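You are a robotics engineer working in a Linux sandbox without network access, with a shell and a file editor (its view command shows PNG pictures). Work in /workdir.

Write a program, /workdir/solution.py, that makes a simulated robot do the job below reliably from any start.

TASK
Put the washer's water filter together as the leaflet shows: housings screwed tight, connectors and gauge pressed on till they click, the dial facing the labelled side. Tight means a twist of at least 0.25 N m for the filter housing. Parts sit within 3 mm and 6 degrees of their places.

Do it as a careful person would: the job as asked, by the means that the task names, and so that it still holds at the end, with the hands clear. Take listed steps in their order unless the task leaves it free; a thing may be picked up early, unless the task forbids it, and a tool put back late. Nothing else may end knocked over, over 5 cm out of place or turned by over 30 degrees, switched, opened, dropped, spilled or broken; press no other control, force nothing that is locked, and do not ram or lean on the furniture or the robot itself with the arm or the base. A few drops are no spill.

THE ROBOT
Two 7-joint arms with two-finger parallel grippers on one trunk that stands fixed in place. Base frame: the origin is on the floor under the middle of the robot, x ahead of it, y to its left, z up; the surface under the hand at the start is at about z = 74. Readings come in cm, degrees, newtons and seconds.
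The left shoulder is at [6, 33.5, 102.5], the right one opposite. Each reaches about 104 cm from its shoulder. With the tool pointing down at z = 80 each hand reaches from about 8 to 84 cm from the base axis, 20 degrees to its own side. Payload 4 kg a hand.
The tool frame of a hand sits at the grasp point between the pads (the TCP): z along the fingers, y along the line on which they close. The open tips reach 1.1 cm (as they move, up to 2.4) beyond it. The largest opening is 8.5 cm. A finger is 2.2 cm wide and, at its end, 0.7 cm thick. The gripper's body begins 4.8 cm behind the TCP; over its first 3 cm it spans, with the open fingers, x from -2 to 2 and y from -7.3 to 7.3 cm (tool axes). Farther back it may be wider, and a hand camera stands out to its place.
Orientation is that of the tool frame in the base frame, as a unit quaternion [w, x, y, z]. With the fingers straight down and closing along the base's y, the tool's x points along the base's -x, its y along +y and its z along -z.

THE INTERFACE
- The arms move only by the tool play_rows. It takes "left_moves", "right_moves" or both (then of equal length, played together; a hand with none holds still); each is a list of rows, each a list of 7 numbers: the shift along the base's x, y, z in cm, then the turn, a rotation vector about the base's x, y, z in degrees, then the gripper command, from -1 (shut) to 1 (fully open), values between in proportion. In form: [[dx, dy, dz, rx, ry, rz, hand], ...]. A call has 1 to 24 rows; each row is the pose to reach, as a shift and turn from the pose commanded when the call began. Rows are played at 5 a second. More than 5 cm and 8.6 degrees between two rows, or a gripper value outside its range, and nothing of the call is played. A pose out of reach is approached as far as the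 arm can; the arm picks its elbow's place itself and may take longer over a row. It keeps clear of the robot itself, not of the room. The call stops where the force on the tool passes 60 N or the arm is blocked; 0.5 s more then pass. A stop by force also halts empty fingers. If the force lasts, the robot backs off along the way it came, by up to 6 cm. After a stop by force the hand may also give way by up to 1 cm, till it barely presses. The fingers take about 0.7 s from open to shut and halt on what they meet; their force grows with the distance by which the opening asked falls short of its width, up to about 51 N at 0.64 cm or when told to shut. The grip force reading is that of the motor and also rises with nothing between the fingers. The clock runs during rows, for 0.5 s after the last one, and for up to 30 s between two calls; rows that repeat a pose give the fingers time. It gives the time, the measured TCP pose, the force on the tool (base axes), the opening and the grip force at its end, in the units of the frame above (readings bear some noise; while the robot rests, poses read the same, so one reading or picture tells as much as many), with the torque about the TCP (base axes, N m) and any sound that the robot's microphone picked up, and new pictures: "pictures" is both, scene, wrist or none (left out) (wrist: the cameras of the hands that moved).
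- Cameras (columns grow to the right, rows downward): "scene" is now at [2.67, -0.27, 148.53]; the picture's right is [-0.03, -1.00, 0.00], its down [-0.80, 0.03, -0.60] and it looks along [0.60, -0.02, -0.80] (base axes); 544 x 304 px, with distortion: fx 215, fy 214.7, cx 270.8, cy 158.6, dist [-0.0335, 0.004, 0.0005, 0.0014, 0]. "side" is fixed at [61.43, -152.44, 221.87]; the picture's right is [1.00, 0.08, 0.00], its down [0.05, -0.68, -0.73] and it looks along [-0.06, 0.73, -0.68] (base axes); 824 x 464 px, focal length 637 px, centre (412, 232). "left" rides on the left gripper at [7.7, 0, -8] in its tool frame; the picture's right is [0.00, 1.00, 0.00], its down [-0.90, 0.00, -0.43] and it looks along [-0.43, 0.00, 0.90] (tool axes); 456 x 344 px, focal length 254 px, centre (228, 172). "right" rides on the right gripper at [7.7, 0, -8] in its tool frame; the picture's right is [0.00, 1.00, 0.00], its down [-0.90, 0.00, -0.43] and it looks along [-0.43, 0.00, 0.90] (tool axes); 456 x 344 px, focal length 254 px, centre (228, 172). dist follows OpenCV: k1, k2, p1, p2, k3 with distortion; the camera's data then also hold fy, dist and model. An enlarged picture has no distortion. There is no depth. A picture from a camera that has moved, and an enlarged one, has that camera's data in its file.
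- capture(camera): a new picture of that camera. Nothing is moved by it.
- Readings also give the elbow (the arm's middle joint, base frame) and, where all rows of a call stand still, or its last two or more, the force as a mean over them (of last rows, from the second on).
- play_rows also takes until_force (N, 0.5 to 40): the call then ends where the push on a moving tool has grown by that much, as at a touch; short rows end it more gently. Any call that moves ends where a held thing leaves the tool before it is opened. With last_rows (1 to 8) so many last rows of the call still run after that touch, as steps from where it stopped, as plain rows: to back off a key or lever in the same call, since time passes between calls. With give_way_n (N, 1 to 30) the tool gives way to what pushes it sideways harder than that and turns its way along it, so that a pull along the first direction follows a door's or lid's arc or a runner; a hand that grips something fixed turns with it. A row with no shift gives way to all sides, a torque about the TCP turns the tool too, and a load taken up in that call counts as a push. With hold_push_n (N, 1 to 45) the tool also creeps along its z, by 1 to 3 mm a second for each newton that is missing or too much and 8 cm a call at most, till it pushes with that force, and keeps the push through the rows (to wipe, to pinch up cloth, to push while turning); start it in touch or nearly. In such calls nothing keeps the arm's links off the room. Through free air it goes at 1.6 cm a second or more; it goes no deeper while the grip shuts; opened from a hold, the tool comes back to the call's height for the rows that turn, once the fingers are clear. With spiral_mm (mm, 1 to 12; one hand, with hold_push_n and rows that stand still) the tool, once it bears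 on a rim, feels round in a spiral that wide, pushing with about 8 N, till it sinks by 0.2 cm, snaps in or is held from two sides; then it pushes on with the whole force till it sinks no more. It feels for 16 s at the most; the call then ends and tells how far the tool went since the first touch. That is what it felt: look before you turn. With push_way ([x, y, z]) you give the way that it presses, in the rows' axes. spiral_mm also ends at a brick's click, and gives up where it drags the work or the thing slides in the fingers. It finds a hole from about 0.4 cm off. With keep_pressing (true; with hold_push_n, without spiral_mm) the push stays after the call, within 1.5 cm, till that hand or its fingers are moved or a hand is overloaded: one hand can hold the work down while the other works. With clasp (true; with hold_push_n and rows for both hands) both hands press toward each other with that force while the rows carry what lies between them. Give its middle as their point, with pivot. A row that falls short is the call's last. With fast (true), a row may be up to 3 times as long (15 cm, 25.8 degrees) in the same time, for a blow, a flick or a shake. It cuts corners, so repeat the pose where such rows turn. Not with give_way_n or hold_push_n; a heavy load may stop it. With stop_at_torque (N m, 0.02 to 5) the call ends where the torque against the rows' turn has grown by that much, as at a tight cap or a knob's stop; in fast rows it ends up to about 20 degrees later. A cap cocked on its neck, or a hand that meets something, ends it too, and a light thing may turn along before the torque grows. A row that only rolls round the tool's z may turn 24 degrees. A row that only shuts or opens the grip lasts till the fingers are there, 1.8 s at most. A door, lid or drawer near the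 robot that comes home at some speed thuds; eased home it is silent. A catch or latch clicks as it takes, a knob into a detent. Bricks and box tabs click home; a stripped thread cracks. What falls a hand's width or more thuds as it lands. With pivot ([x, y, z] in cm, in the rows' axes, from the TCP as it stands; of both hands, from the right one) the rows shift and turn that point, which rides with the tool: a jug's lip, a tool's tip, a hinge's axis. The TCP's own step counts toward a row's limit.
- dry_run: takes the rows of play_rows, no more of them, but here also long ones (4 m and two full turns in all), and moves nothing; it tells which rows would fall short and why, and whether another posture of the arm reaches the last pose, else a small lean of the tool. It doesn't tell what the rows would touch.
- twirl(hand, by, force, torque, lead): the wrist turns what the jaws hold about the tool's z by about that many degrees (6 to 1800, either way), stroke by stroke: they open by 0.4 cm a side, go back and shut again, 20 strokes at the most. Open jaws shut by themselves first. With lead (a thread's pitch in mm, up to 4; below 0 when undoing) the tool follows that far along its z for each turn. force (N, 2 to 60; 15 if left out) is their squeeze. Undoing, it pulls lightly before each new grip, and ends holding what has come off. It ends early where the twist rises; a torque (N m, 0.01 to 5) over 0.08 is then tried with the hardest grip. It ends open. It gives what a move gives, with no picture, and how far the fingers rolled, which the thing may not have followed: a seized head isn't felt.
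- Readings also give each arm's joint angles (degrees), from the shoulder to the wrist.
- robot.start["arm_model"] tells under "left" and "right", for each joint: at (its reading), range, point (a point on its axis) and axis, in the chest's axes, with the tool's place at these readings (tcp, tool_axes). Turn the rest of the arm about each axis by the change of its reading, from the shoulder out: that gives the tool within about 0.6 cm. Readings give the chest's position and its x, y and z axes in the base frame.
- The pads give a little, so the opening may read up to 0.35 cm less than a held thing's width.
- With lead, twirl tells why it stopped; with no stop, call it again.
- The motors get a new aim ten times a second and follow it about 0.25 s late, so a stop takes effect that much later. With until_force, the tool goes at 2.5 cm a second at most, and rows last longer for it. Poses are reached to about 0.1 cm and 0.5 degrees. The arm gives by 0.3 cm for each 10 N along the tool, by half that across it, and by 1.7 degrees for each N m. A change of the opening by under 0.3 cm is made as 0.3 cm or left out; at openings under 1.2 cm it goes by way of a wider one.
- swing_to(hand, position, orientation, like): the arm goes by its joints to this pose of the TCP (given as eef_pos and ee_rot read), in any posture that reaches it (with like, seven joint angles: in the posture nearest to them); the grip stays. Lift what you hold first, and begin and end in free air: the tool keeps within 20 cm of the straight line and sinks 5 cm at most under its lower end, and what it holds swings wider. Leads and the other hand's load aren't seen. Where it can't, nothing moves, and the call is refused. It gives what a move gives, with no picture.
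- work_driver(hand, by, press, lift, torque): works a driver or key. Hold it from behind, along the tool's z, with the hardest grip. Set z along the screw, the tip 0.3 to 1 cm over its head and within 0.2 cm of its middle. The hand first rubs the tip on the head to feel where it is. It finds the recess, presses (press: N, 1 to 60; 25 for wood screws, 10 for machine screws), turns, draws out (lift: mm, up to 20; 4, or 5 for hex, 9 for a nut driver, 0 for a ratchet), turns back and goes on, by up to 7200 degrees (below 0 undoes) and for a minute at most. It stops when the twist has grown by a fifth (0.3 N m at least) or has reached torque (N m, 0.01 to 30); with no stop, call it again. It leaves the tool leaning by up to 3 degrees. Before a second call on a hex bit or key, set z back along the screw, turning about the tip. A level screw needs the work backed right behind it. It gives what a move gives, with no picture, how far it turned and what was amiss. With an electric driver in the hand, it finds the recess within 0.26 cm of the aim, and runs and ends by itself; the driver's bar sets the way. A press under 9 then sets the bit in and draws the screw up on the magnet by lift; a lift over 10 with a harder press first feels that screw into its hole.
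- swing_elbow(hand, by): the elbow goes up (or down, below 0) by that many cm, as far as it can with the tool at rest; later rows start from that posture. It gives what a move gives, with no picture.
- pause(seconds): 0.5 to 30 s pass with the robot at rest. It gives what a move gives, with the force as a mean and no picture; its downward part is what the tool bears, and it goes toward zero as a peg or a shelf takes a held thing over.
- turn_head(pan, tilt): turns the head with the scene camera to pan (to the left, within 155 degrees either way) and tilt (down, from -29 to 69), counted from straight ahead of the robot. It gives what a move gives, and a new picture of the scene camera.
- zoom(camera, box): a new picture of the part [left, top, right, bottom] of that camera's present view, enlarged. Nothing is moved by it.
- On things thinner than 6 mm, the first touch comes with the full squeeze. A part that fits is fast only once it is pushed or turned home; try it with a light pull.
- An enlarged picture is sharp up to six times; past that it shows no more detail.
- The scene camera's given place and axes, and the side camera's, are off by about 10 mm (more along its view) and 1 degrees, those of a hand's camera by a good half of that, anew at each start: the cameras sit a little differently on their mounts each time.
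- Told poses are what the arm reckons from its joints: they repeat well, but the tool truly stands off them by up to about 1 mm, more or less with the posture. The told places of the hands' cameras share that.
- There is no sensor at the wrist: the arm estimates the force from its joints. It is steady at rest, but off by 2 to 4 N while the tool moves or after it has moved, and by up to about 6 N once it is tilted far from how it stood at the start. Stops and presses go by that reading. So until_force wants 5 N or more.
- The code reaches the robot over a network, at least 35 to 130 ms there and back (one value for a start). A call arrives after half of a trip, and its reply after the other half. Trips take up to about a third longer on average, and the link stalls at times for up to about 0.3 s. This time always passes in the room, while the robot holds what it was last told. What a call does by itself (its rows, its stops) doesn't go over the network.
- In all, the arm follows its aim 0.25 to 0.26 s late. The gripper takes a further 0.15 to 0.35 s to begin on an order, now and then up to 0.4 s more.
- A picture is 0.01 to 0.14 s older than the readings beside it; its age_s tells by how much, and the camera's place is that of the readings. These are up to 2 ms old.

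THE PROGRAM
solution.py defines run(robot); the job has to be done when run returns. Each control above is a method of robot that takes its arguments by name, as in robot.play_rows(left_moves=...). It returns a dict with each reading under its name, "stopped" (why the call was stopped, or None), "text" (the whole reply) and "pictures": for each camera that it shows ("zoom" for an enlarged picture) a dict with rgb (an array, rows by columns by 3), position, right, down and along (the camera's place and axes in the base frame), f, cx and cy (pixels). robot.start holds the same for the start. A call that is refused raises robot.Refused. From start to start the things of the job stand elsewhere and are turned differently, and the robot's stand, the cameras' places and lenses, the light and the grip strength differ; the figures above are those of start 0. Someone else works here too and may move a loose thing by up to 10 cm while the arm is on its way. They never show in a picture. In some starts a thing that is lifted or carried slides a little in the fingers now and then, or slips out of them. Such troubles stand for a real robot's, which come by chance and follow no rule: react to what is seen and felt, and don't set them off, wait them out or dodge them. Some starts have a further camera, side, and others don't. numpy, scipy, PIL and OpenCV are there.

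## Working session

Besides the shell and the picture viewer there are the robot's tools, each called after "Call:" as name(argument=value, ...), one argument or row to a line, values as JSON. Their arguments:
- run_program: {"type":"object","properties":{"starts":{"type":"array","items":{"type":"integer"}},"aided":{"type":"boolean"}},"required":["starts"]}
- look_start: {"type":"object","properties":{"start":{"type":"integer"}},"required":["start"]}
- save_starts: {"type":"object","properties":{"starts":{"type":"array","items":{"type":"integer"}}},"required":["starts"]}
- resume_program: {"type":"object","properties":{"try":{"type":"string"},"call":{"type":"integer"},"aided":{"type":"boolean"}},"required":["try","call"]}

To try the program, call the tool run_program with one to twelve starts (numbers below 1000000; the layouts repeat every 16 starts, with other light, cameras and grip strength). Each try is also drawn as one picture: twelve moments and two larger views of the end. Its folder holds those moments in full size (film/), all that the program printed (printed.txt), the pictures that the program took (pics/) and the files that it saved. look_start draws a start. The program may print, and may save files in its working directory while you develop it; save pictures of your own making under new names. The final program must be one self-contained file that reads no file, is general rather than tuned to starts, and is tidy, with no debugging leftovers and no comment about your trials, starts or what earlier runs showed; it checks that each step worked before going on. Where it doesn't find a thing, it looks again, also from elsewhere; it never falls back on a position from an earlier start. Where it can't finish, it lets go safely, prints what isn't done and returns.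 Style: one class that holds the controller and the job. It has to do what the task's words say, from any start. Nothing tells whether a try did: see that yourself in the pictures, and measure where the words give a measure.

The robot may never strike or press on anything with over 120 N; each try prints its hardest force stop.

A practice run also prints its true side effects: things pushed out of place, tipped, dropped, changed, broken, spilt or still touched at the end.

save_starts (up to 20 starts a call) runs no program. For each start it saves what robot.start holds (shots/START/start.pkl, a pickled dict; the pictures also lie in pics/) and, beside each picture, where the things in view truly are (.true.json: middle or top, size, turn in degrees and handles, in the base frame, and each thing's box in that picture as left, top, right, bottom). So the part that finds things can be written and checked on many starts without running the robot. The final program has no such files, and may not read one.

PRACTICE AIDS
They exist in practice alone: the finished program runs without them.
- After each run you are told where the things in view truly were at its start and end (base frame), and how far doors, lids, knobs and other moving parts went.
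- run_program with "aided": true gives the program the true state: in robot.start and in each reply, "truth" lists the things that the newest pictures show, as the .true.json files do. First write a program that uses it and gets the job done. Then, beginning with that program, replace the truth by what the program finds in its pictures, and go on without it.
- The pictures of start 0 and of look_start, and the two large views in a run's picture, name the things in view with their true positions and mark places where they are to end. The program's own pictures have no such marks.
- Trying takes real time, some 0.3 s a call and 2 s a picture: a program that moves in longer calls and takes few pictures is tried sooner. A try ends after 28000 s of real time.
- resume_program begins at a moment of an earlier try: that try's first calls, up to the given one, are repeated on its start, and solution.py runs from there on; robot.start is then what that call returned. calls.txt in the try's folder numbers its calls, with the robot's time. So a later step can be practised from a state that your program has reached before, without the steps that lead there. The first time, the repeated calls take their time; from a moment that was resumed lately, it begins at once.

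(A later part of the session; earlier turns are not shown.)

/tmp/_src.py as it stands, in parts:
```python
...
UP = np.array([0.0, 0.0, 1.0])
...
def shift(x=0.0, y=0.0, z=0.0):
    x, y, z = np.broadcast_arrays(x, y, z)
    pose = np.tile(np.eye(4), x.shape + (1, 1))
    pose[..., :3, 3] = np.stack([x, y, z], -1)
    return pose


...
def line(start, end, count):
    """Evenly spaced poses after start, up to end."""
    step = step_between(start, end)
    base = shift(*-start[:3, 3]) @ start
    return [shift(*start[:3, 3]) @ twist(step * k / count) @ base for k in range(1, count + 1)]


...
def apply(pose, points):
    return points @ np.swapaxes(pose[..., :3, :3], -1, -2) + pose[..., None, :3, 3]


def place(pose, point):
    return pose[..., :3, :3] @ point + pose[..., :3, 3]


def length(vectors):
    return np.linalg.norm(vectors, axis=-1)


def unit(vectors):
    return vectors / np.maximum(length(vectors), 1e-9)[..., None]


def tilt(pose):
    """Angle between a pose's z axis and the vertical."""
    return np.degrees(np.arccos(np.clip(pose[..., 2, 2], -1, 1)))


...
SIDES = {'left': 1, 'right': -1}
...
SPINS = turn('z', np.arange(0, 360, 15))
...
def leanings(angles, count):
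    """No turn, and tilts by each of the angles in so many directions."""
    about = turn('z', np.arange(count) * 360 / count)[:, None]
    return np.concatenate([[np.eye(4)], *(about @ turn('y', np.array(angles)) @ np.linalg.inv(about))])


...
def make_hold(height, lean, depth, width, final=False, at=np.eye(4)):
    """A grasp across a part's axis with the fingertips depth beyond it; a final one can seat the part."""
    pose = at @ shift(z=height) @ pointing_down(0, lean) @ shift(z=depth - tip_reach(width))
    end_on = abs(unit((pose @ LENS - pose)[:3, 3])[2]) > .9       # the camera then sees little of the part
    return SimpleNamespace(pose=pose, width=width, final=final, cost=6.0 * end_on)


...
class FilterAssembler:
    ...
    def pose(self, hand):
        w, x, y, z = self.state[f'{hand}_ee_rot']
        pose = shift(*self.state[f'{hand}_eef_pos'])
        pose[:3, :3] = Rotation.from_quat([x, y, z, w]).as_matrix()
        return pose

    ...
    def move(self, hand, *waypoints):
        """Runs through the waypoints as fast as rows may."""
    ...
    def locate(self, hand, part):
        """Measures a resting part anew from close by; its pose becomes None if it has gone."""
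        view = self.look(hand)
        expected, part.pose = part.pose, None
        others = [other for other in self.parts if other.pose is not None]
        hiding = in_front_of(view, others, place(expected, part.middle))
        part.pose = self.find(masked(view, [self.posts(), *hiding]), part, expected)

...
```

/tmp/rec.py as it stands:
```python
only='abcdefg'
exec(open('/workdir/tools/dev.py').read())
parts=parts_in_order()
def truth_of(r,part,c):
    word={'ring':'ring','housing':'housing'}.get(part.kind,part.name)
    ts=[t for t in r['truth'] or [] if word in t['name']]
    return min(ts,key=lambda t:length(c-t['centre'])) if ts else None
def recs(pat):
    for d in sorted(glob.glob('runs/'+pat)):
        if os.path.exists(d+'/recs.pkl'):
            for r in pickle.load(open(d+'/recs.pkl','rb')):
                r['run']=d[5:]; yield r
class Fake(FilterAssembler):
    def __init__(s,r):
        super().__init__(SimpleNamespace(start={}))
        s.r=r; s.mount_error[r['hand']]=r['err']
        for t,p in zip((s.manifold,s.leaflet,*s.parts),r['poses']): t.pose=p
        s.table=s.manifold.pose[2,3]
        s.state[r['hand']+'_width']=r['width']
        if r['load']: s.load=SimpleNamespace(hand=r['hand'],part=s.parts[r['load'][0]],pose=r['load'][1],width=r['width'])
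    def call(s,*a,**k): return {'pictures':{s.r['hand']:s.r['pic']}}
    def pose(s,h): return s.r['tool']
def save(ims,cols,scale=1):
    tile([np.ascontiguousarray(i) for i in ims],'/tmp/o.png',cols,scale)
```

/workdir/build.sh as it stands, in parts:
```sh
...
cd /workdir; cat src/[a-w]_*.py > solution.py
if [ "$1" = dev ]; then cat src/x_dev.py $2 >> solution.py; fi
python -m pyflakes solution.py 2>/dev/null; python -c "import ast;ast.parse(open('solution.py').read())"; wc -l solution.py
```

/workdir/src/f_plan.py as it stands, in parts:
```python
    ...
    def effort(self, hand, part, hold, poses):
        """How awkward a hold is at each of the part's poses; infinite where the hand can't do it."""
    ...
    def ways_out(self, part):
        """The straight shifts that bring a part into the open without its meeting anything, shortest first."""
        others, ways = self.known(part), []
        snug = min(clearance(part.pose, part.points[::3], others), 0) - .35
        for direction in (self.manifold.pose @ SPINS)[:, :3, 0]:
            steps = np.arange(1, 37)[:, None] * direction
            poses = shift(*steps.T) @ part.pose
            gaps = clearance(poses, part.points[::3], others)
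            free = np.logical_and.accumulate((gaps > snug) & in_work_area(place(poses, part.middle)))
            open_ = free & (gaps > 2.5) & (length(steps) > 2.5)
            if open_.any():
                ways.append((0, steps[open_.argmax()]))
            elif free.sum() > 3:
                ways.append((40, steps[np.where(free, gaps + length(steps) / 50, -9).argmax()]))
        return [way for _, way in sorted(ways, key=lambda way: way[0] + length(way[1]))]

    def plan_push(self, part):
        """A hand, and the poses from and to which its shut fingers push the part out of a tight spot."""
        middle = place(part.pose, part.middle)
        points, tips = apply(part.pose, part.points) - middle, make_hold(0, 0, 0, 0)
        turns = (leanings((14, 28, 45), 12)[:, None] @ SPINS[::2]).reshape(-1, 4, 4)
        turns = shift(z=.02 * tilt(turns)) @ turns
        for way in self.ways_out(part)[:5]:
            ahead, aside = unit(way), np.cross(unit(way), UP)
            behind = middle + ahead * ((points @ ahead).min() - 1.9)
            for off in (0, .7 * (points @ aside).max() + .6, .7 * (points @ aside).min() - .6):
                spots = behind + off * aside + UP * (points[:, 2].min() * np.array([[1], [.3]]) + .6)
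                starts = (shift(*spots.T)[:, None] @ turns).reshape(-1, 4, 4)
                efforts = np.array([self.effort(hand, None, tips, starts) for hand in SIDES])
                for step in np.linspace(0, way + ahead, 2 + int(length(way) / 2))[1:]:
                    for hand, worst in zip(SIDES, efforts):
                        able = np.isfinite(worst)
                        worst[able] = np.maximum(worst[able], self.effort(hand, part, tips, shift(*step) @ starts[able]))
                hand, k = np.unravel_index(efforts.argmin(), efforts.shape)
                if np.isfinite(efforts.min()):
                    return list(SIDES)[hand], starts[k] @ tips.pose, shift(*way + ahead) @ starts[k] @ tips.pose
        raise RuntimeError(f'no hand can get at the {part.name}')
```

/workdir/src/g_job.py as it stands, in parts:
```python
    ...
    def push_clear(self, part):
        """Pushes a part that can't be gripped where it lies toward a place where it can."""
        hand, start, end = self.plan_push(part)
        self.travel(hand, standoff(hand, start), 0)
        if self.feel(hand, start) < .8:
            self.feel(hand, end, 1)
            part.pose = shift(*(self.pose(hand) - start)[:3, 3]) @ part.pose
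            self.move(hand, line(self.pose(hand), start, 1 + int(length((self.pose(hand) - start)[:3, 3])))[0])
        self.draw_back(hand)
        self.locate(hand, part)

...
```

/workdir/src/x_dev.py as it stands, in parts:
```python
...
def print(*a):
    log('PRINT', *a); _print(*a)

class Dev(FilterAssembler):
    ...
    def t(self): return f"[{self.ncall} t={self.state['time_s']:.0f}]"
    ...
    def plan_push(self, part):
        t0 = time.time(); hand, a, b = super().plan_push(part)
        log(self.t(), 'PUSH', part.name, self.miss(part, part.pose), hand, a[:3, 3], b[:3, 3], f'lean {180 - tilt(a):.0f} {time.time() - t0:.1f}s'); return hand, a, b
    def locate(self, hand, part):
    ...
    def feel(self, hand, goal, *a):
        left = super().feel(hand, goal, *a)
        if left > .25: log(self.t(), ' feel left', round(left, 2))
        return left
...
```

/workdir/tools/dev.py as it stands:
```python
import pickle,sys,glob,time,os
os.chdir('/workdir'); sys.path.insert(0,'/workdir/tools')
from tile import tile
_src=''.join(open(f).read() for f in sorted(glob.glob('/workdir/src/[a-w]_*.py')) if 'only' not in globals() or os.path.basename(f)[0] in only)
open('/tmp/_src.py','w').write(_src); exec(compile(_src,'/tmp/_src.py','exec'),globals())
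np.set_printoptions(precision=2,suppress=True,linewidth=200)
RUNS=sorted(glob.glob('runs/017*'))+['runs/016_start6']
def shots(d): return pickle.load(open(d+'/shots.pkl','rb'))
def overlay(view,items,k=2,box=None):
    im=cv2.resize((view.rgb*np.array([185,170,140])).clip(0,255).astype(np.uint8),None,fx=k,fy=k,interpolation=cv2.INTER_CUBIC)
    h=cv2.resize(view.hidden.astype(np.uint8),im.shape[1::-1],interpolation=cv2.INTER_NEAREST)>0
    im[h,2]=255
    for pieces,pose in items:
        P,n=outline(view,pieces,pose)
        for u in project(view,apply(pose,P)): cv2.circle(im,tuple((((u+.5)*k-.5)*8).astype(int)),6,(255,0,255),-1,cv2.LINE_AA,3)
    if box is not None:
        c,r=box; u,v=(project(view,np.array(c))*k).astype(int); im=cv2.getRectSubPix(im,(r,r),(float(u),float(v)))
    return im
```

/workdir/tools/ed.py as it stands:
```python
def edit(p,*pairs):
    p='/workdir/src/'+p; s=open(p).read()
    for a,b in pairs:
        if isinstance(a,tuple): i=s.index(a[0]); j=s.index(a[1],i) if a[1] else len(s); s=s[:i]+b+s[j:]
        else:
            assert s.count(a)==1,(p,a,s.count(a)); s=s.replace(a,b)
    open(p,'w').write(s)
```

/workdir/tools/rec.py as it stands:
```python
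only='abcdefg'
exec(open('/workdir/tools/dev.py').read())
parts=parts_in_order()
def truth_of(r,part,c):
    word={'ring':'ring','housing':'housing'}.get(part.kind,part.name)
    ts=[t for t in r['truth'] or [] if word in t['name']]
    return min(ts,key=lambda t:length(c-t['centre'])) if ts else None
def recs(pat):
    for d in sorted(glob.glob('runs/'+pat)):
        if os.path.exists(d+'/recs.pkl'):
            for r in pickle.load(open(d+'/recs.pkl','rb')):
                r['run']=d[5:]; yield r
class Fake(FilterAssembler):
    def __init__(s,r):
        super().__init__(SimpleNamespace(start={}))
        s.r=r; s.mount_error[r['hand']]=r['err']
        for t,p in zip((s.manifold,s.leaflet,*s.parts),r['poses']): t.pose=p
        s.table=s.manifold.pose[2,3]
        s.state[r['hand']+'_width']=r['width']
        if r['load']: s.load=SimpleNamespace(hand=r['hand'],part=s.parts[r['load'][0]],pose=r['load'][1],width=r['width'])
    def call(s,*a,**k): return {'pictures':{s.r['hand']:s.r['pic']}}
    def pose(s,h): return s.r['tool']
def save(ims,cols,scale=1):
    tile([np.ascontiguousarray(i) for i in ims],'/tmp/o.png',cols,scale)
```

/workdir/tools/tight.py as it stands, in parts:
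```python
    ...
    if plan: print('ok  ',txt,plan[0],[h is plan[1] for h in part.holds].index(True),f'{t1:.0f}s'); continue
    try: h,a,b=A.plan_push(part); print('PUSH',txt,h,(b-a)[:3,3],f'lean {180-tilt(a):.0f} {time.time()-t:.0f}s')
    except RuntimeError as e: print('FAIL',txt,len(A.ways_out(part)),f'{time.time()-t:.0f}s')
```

```bash
cd /workdir && python - <<'E'
exec(open('/workdir/tools/ed.py').read())
edit('f_plan.py',
("(self.manifold.pose @ SPINS)[:, :3, 0]","(self.manifold.pose @ SPINS[::2])[:, :3, 0]"),
(("    def plan_push(",None),'''    def push_along(self, part, spots, way):
        """The hand, first pose and shift of the longest push by the shut fingers along the way from any of the spots."""
        tips = make_hold(0, 0, 0, 0)
        turns = (leanings((14, 28, 45), 12)[:, None] @ SPINS[::2]).reshape(-1, 4, 4)
        starts = (shift(*spots.T)[:, None] @ shift(z=.02 * tilt(turns)) @ turns).reshape(-1, 4, 4)
        efforts, push = np.array([self.effort(hand, None, tips, starts) for hand in SIDES]), (None, None, np.zeros(3))
        for step in np.linspace(0, way, 2 + int(length(way) / 2))[1:]:
            for hand, worst in zip(SIDES, efforts):
                able = np.isfinite(worst)
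                worst[able] = np.maximum(worst[able], self.effort(hand, part, tips, shift(*step) @ starts[able]))
            if np.isfinite(efforts.min()):
                hand, k = np.unravel_index(efforts.argmin(), efforts.shape)
                push = list(SIDES)[hand], starts[k] @ tips.pose, step
        return push

    def plan_push(self, part):
        """A push that takes the part out of a tight spot, or else as far as may be."""
        middle = place(part.pose, part.middle)
        points, pushes = apply(part.pose, part.points) - middle, []
        heights = UP * (points[:, 2].min() * np.array([[1], [.3]]) + .6)
        for way in self.ways_out(part):
            ahead, aside = unit(way), np.cross(unit(way), UP)
            behind = middle + ahead * ((points @ ahead).min() - 1.9)
            for off in (0, .7 * (points @ aside).max() + .6, .7 * (points @ aside).min() - .6):
                pushes.append(self.push_along(part, behind + off * aside + heights, way + ahead))
                if length(pushes[-1][2]) > length(way):
                    return pushes[-1]
        if not any(length(push[2]) > 3 for push in pushes):
            raise RuntimeError(f'no hand can get at the {part.name}')
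        return max(pushes, key=lambda push: length(push[2]))
'''))
edit('g_job.py',
("""        hand, start, end = self.plan_push(part)
""","""        hand, start, way = self.plan_push(part)
"""),
("""            self.feel(hand, end, 1)
""","""            self.feel(hand, shift(*way) @ start, 1)
"""),
("""            self.move(hand, line(self.pose(hand), start, 1 + int(length((self.pose(hand) - start)[:3, 3])))[0])
""","""            self.move(hand, shift(*-.7 * unit(way)) @ self.pose(hand))
"""))
edit('x_dev.py',("a[:3, 3], b[:3, 3], f'lean","a[:3, 3], b, f'lean"))
E
sed -i 's/(b-a)\[:3,3\]/b/' tools/tight.py
python tools/tight.py 1 26 > /tmp/a.txt & python tools/tight.py 2 26 > /tmp/b.txt; wait; cat /tmp/a.txt /tmp/b.txt | sort | grep -v "^ok" | cut -c1-150
```

```text
PUSH gauge M 56,-8 rel [ 5.6  -2.55  1.95] axis [0.16 0.92 0.36] right [ -0. -27.   0.] lean 14 32s
PUSH gauge M 56,-8 rel [ 7.92 12.64  2.1 ] axis [-0.92  0.16  0.36] right [ 0. 11.  0.] lean 28 10s
PUSH gauge M 56,-8 rel [6.43 4.9  1.95] axis [-0.16 -0.92  0.36] left [12.99 -7.5   0.  ] lean 28 16s
PUSH gauge M 56,-8 rel [7.38 9.87 2.1 ] axis [-0.72 -0.6   0.36] left [ 0. 15.  0.] lean 14 10s
PUSH gauge M 56,2 rel [-6.99 -2.75  1.95] axis [ 0.72 -0.6   0.36] left [-4.33 -2.5   0.  ] lean 28 26s
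PUSH gauge M 56,7 rel [-7.04 11.55  1.95] axis [0.88 0.32 0.36] left [-5.2  3.   0. ] lean 45 16s
PUSH gauge M 61,-3 rel [  5.99 -13.     1.95] axis [0.47 0.81 0.36] right [ -0. -17.   0.] lean 14 2s
PUSH gauge M 61,2 rel [ 6.15 -0.58  1.95] axis [-0.32  0.88  0.36] left [ 0. 26.  0.] lean 14 11s
PUSH gauge M 61,2 rel [5.96 5.28 1.24] axis [ 0.34 -0.94  0.  ] left [ 0. 20.  0.] lean 14 2s
PUSH gauge M 61,7 rel [6.93 0.3  1.65] axis [-0.32 -0.88  0.36] left [ 0. 25.  0.] lean 14 2s
PUSH housing of the sed M 61,-8 rel [6.57 7.4  2.76] axis [-0. -1.  0.] right [ 0. 20.  0.] lean 14 2s
PUSH housing of the sed M 61,-8 rel [6.78 5.61 2.76] axis [0. 1. 0.] right [ 0. 22.  0.] lean 28 2s
PUSH inlet connector M 61,-8 rel [  6.02 -11.79   1.68] axis [0.34 0.94 0.  ] right [ -0. -18.   0.] lean 14 3s
PUSH inlet connector M 61,-8 rel [ 5.09 11.85  1.68] axis [0. 1. 0.] left [ 0. 14.  0.] lean 14 5s
PUSH inlet connector M 61,2 rel [-5.05  5.75  1.68] axis [ 0.17 -0.98  0.  ] right [-4.5   7.79  0.  ] lean 45 17s
PUSH inlet connector M 61,7 rel [6.06 5.16 1.68] axis [ 0.17 -0.98  0.  ] left [ 0. 20.  0.] lean 14 17s
PUSH inlet connector M 61,7 rel [6.37 0.25 1.38] axis [-0.17 -0.98  0.  ] left [ 0. 25.  0.] lean 14 3s
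PUSH outlet connector M 61,-3 rel [ 6.46 -4.48  1.38] axis [0. 1. 0.] right [ -0. -25.   0.] lean 14 2s
PUSH outlet connector M 61,2 rel [ 5.16 11.78  1.68] axis [-0.17  0.98  0.  ] left [ 0. 14.  0.] lean 14 1s
PUSH resin cartridge M 61,-3 rel [5.8  0.95 2.19] axis [0. 1. 0.] right [ 0. 26.  0.] lean 45 18s
PUSH resin cartridge M 61,2 rel [5.72 9.03 2.19] axis [0. 1. 0.] left [ 0. 17.  0.] lean 0 2s
```

```bash
cd /workdir && cat > tools/locs.py <<'E'
exec(open('/workdir/tools/rec.py').read())
import collections
S=collections.defaultdict(list); t0=time.time(); n=0
for i,r in enumerate(recs(sys.argv[1])):
    if i%2!=int(sys.argv[2]) or not r['tag'].startswith('locate') or r['run'].endswith('021_start9'): continue
    nm=r['tag'].split(' ',1)[1]; f=Fake(r); part=[p for p in f.parts if p.name==nm][0]; E=part.pose
    f.locate(r['hand'],part); P=part.pose; n+=1
    if P is None: t=truth_of(r,part,place(E,part.middle)); print('NONE',r['run'],r['call'],nm,place(E,part.middle),t and (t['centre'],t['tilt'])); continue
    c=place(P,part.middle); t=truth_of(r,part,c)
    if t is None: print('notruth',r['run'],r['call'],nm,c); continue
    e=c-t['centre']; a=min(abs(tilt(P)-t['tilt']),abs(180-tilt(P)-t['tilt'])); S[part.kind].append(np.r_[length(e[:2]),abs(e[2]),a])
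    if length(e)>.3 or a>5: print(r['run'],r['call'],nm,c,e,round(tilt(P)),t['tilt'])
for k in S: print(k,len(S[k]),np.median(S[k],0),np.max(S[k],0))
print((time.time()-t0)/n)
E
python tools/locs.py '021*' 0 > /tmp/a.txt & python tools/locs.py '021*' 1 > /tmp/b.txt; wait; cat /tmp/a.txt /tmp/b.txt | cut -c1-150; sed -i '/len(sys.argv)>1/d' tools/heads.py; python tools/heads.py | cut -c1-260
```

```text
021_start0 389 gauge [ 50.19 -14.87  76.89] [ 8.69 -9.47  1.89] 88 90
021_start1 204 housing of the carbon stage [64.8  35.   78.83] [-0.3  -0.1   0.03] 0 0
021_start10 125 sediment cartridge [ 69.28 -29.34  78.  ] [  1.98 -42.54   2.1 ] 0 90
NONE 021_start10 153 carbon cartridge [57.83 -0.25 80.18] ([61.0, 10.2, 82.3], 0)
021_start10 175 carbon cartridge [58.2  -0.43 79.87] [ -2.8  -10.63  -2.43] 90 0
NONE 021_start10 210 carbon cartridge [57.85  0.04 80.18] ([61.0, 10.2, 82.3], 0)
NONE 021_start10 228 carbon cartridge [ 22.04 -22.21  75.88] ([61.0, 10.2, 82.3], 0)
021_start10 249 carbon cartridge [61.11 11.3  79.61] [ 0.11  1.1  -2.69] 93 0
021_start10 271 carbon cartridge [57.06 -0.91 80.86] [ -3.94 -11.11  -1.44] 77 0
NONE 021_start13 419 gauge [ 60.04 -28.03  75.05] ([60.1, -28.0, 75.0], 90)
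NONE 021_start13 559 gauge [ 68.27 -22.11  75.25] ([67.9, -22.0, 75.6], 69)
NONE 021_start13 613 gauge [ 67.72 -21.57  76.2 ] ([68.3, -21.7, 75.6], 69)
NONE 021_start13 639 gauge [ 67.72 -21.56  76.19] ([68.3, -21.7, 75.6], 69)
ring 19 [0.06 0.06 0.05] [0.11 0.08 0.13]
cartridge 19 [0.1  0.01 0.16] [42.59  2.69 89.99]
housing 37 [0.08 0.02 1.79] [0.31 0.05 2.  ]
connector 28 [0.06 0.01 0.06] [0.19 0.04 0.12]
gauge 10 [0.09 0.05 0.05] [12.85  1.89  3.94]
strainer 10 [0.06 0.01 0.01] [0.22 0.02 0.03]
0.4753346113058237
021_start0 200 housing of the carbon stage [73.15 34.36 76.85] [-0.05  0.86  0.05] 90 92
NONE 021_start0 374 gauge [41.37 -5.43 74.98] ([41.5, -5.4, 75.0], 90)
021_start0 404 gauge [ 50.09 -15.46  76.87] [  8.59 -10.06   1.87] 93 90
021_start10 145 carbon cartridge [58.18 -0.3  79.87] [ -2.82 -10.5   -2.43] 90 0
021_start10 181 carbon cartridge [61.11 11.41 79.47] [ 0.11  1.21 -2.83] 90 0
021_start10 203 carbon cartridge [57.26 -0.51 80.54] [ -3.74 -10.71  -1.76] 80 0
021_start10 243 carbon cartridge [57.02  0.05 81.02] [ -3.98 -10.15  -1.28] 73 0
NONE 021_start13 434 gauge [ 60.07 -27.97  74.95] ([60.1, -28.0, 75.0], 90)
NONE 021_start13 544 gauge [ 68.21 -22.09  75.29] ([67.9, -22.0, 75.6], 69)
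NONE 021_start13 573 gauge [ 68.12 -22.07  75.33] ([67.9, -22.0, 75.6], 69)
NONE 021_start13 626 gauge [ 67.64 -21.56  76.28] ([68.3, -21.7, 75.6], 69)
NONE 021_start13 652 gauge [ 67.75 -21.59  76.17] ([68.3, -21.7, 75.6], 69)
NONE 021_start4 467 gauge [ 60.01 -28.01  75.05] ([60.0, -28.0, 75.0], 90)
ring 14 [0.06 0.05 0.04] [0.09 0.07 0.09]
cartridge 21 [0.1  0.01 0.13] [11.34  2.83 90.  ]
housing 30 [0.09 0.02 1.82] [0.86 0.05 1.99]
strainer 10 [0.06 0.01 0.01] [0.1  0.02 0.03]
gauge 8 [0.11 0.04 0.08] [13.23  1.87  3.43]
connector 21 [0.06 0.01 0.08] [0.15 0.04 0.12]
0.5223699067090009
runs/017_start16 times 0.4 7.1 leaflet [76.59 -3.23 74.37 -0.17 -0.46 10.5 ]
    []
    {'gau': [0.71, 0.71, 0.71, 0.71, 0.55, 0.71, 0.71, 0.71, 0.71, 0.55]}
runs/017_start17 times 0.4 7.1 leaflet [78.86 13.22 74.35 -0.38 -0.51 15.71]
    ['gauge [14.71 14.83  2.35]']
    {'gau': [0.64, 0.64, 0.43, 0.65, 0.64, 0.1, 0.64, 0.43, 0.65]}
runs/017_start18 times 0.3 9.6 leaflet [87.52 -4.24 74.38  0.51 -0.3  -9.97]
    []
    {'strst': [0.62, 0.62, 0.62, 0.62], 'gau': [0.7, 0.42, 0.64, 0.62, 0.7, 0.42, 0.64, 0.62]}
runs/017_start19 times 0.4 3.5 leaflet [81.2   1.01 74.26 -0.17 -0.31  4.57]
    []
    {}
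runs/017_start20 times 0.3 11.9 leaflet [79.87 12.1  74.4   0.72 -0.49 -2.16]
    ['gauge [-20.26   5.89   1.95]']
    {'strst': [0.6, 0.6, 0.6, 0.6, 0.6, 0.6], 'gau': [0.49, 0.57, 0.57, 0.35, 0.54, 0.49, 0.49, 0.57, 0.57, 0.6, 0.53, 0.54, 0.49, 0.48]}
runs/017_start23 times 0.3 3.0 leaflet [84.22 -1.89 74.32 -0.48 -0.32  3.45]
    []
    {}
runs/017_start24 times 0.4 11.0 leaflet [86.13 -6.64 74.3  -0.39 -0.31 -0.96]
    []
    {'gau': [0.64, 0.62, 0.57, 0.59, 0.49, 0.33, 0.64, 0.64, 0.64, 0.62, 0.57, 0.59, 0.49, 0.33, 0.64, 0.64]}
runs/017_start25 times 0.3 4.8 leaflet [86.48  2.09 74.28  0.38 -0.31 -6.96]
    []
    {'gau': [0.62, 0.61, 0.61, 0.75]}
runs/017_start26 times 0.4 8.8 leaflet [87.9   6.03 74.23 -0.16 -0.26  8.08]
    []
    {'gau': [0.68, 0.68, 0.62, 0.61, 0.6, 0.18, 0.68, 0.68, 0.68, 0.62, 0.61, 0.6, 0.18, 0.51, 0.68]}
runs/017_start28 times 0.3 8.4 leaflet [81.4  -1.72 74.2  -0.09 -0.41 -1.87]
    []
    {'gau': [0.69, 0.36, 0.54, 0.54, 0.52, 0.69, 0.69, 0.36, 0.54, 0.54, 0.52, 0.69]}
runs/017_start29 times 0.4 9.7 leaflet [85.82  2.45 74.24  0.12 -0.16 -2.05]
    ['gauge [-9.62 17.33  2.14]']
    {'gau': [0.59, 0.64, 0.63, 0.58, 0.17, 0.24, 0.54, 0.59, 0.59, 0.64, 0.63, 0.58, 0.17, 0.24, 0.54, 0.59]}
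runs/017_start31 times 0.3 8.6 leaflet [88.27 -5.95 74.28 -0.38 -0.32  7.07]
    []
    {'sedcar': [0.43, 0.89], 'gau': [0.67, 0.67, 0.64, 0.64, 0.61, 0.67, 0.67, 0.64, 0.64, 0.61]}
runs/016_start6 times 0.3 2.8 leaflet [81.76  0.84 74.23  0.17 -0.41 -0.08]
    []
    {}
```

```bash
cd /workdir && ls -la src tools exp && wc -l src/*
```

```text
exp:
total 80
drwxr-xr-x  2 agent agent 4096 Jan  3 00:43 .
drwxr-xr-x 11 agent agent 4096 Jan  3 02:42 ..
-rw-r--r--  1 agent agent 1157 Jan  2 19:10 e1.py
-rw-r--r--  1 agent agent 2381 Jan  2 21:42 e10.py
-rw-r--r--  1 agent agent  923 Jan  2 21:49 e11.py
-rw-r--r--  1 agent agent 1581 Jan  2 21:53 e12.py
-rw-r--r--  1 agent agent 1223 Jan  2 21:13 e2.py
-rw-r--r--  1 agent agent 1654 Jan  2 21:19 e3.py
-rw-r--r--  1 agent agent 1372 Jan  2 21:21 e4.py
-rw-r--r--  1 agent agent 2080 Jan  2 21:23 e5.py
-rw-r--r--  1 agent agent 1874 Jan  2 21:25 e6.py
-rw-r--r--  1 agent agent  534 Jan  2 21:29 e7.py
-rw-r--r--  1 agent agent 2847 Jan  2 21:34 e8.py
-rw-r--r--  1 agent agent 3035 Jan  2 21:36 e9.py
-rw-r--r--  1 agent agent 3949 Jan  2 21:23 kin.py
-rw-r--r--  1 agent agent 5405 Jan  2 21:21 lib.py
-rw-r--r--  1 agent agent 1177 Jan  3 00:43 tw.py
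-rw-r--r--  1 agent agent 4976 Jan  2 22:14 x_data.py

src:
total 112
drwxr-xr-x  2 agent agent  4096 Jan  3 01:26 .
drwxr-xr-x 11 agent agent  4096 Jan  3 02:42 ..
-rw-r--r--  1 agent agent 10788 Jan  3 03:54 a_geo.py
-rw-r--r--  1 agent agent  8536 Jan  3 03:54 b_things.py
-rw-r--r--  1 agent agent 18240 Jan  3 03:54 c_sight.py
-rw-r--r--  1 agent agent  8571 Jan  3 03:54 d_motion.py
-rw-r--r--  1 agent agent 12624 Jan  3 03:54 e_look.py
-rw-r--r--  1 agent agent  7087 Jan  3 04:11 f_plan.py
-rw-r--r--  1 agent agent 14374 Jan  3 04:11 g_job.py
-rw-r--r--  1 agent agent  5838 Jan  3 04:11 x_dev.py

tools:
total 88
drwxr-xr-x  2 agent agent 4096 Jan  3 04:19 .
drwxr-xr-x 11 agent agent 4096 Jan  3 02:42 ..
-rw-r--r--  1 agent agent 1652 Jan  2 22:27 cal.py
-rw-r--r--  1 agent agent 1151 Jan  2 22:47 dev.py
-rw-r--r--  1 agent agent 5133 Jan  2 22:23 dims.py
-rw-r--r--  1 agent agent  295 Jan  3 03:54 ed.py
-rw-r--r--  1 agent agent 1538 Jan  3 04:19 heads.py
-rw-r--r--  1 agent agent  867 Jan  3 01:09 insp.py
-rw-r--r--  1 agent agent 1888 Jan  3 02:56 loads.py
-rw-r--r--  1 agent agent  998 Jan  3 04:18 locs.py
-rw-r--r--  1 agent agent 1701 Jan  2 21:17 m1.py
-rw-r--r--  1 agent agent 1107 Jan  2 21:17 m2.py
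-rw-r--r--  1 agent agent 2266 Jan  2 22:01 m3.py
-rw-r--r--  1 agent agent 1142 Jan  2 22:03 m4.py
-rw-r--r--  1 agent agent 5236 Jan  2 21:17 meas.py
-rw-r--r--  1 agent agent 2634 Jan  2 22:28 parts.py
-rw-r--r--  1 agent agent 1475 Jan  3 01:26 plans.py
-rw-r--r--  1 agent agent 1150 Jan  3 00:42 rec.py
-rw-r--r--  1 agent agent 1228 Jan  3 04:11 tight.py
-rw-r--r--  1 agent agent  778 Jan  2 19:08 tile.py
  258 src/a_geo.py
  153 src/b_things.py
  345 src/c_sight.py
  173 src/d_motion.py
  212 src/e_look.py
  119 src/f_plan.py
  302 src/g_job.py
   84 src/x_dev.py
 1646 total
```

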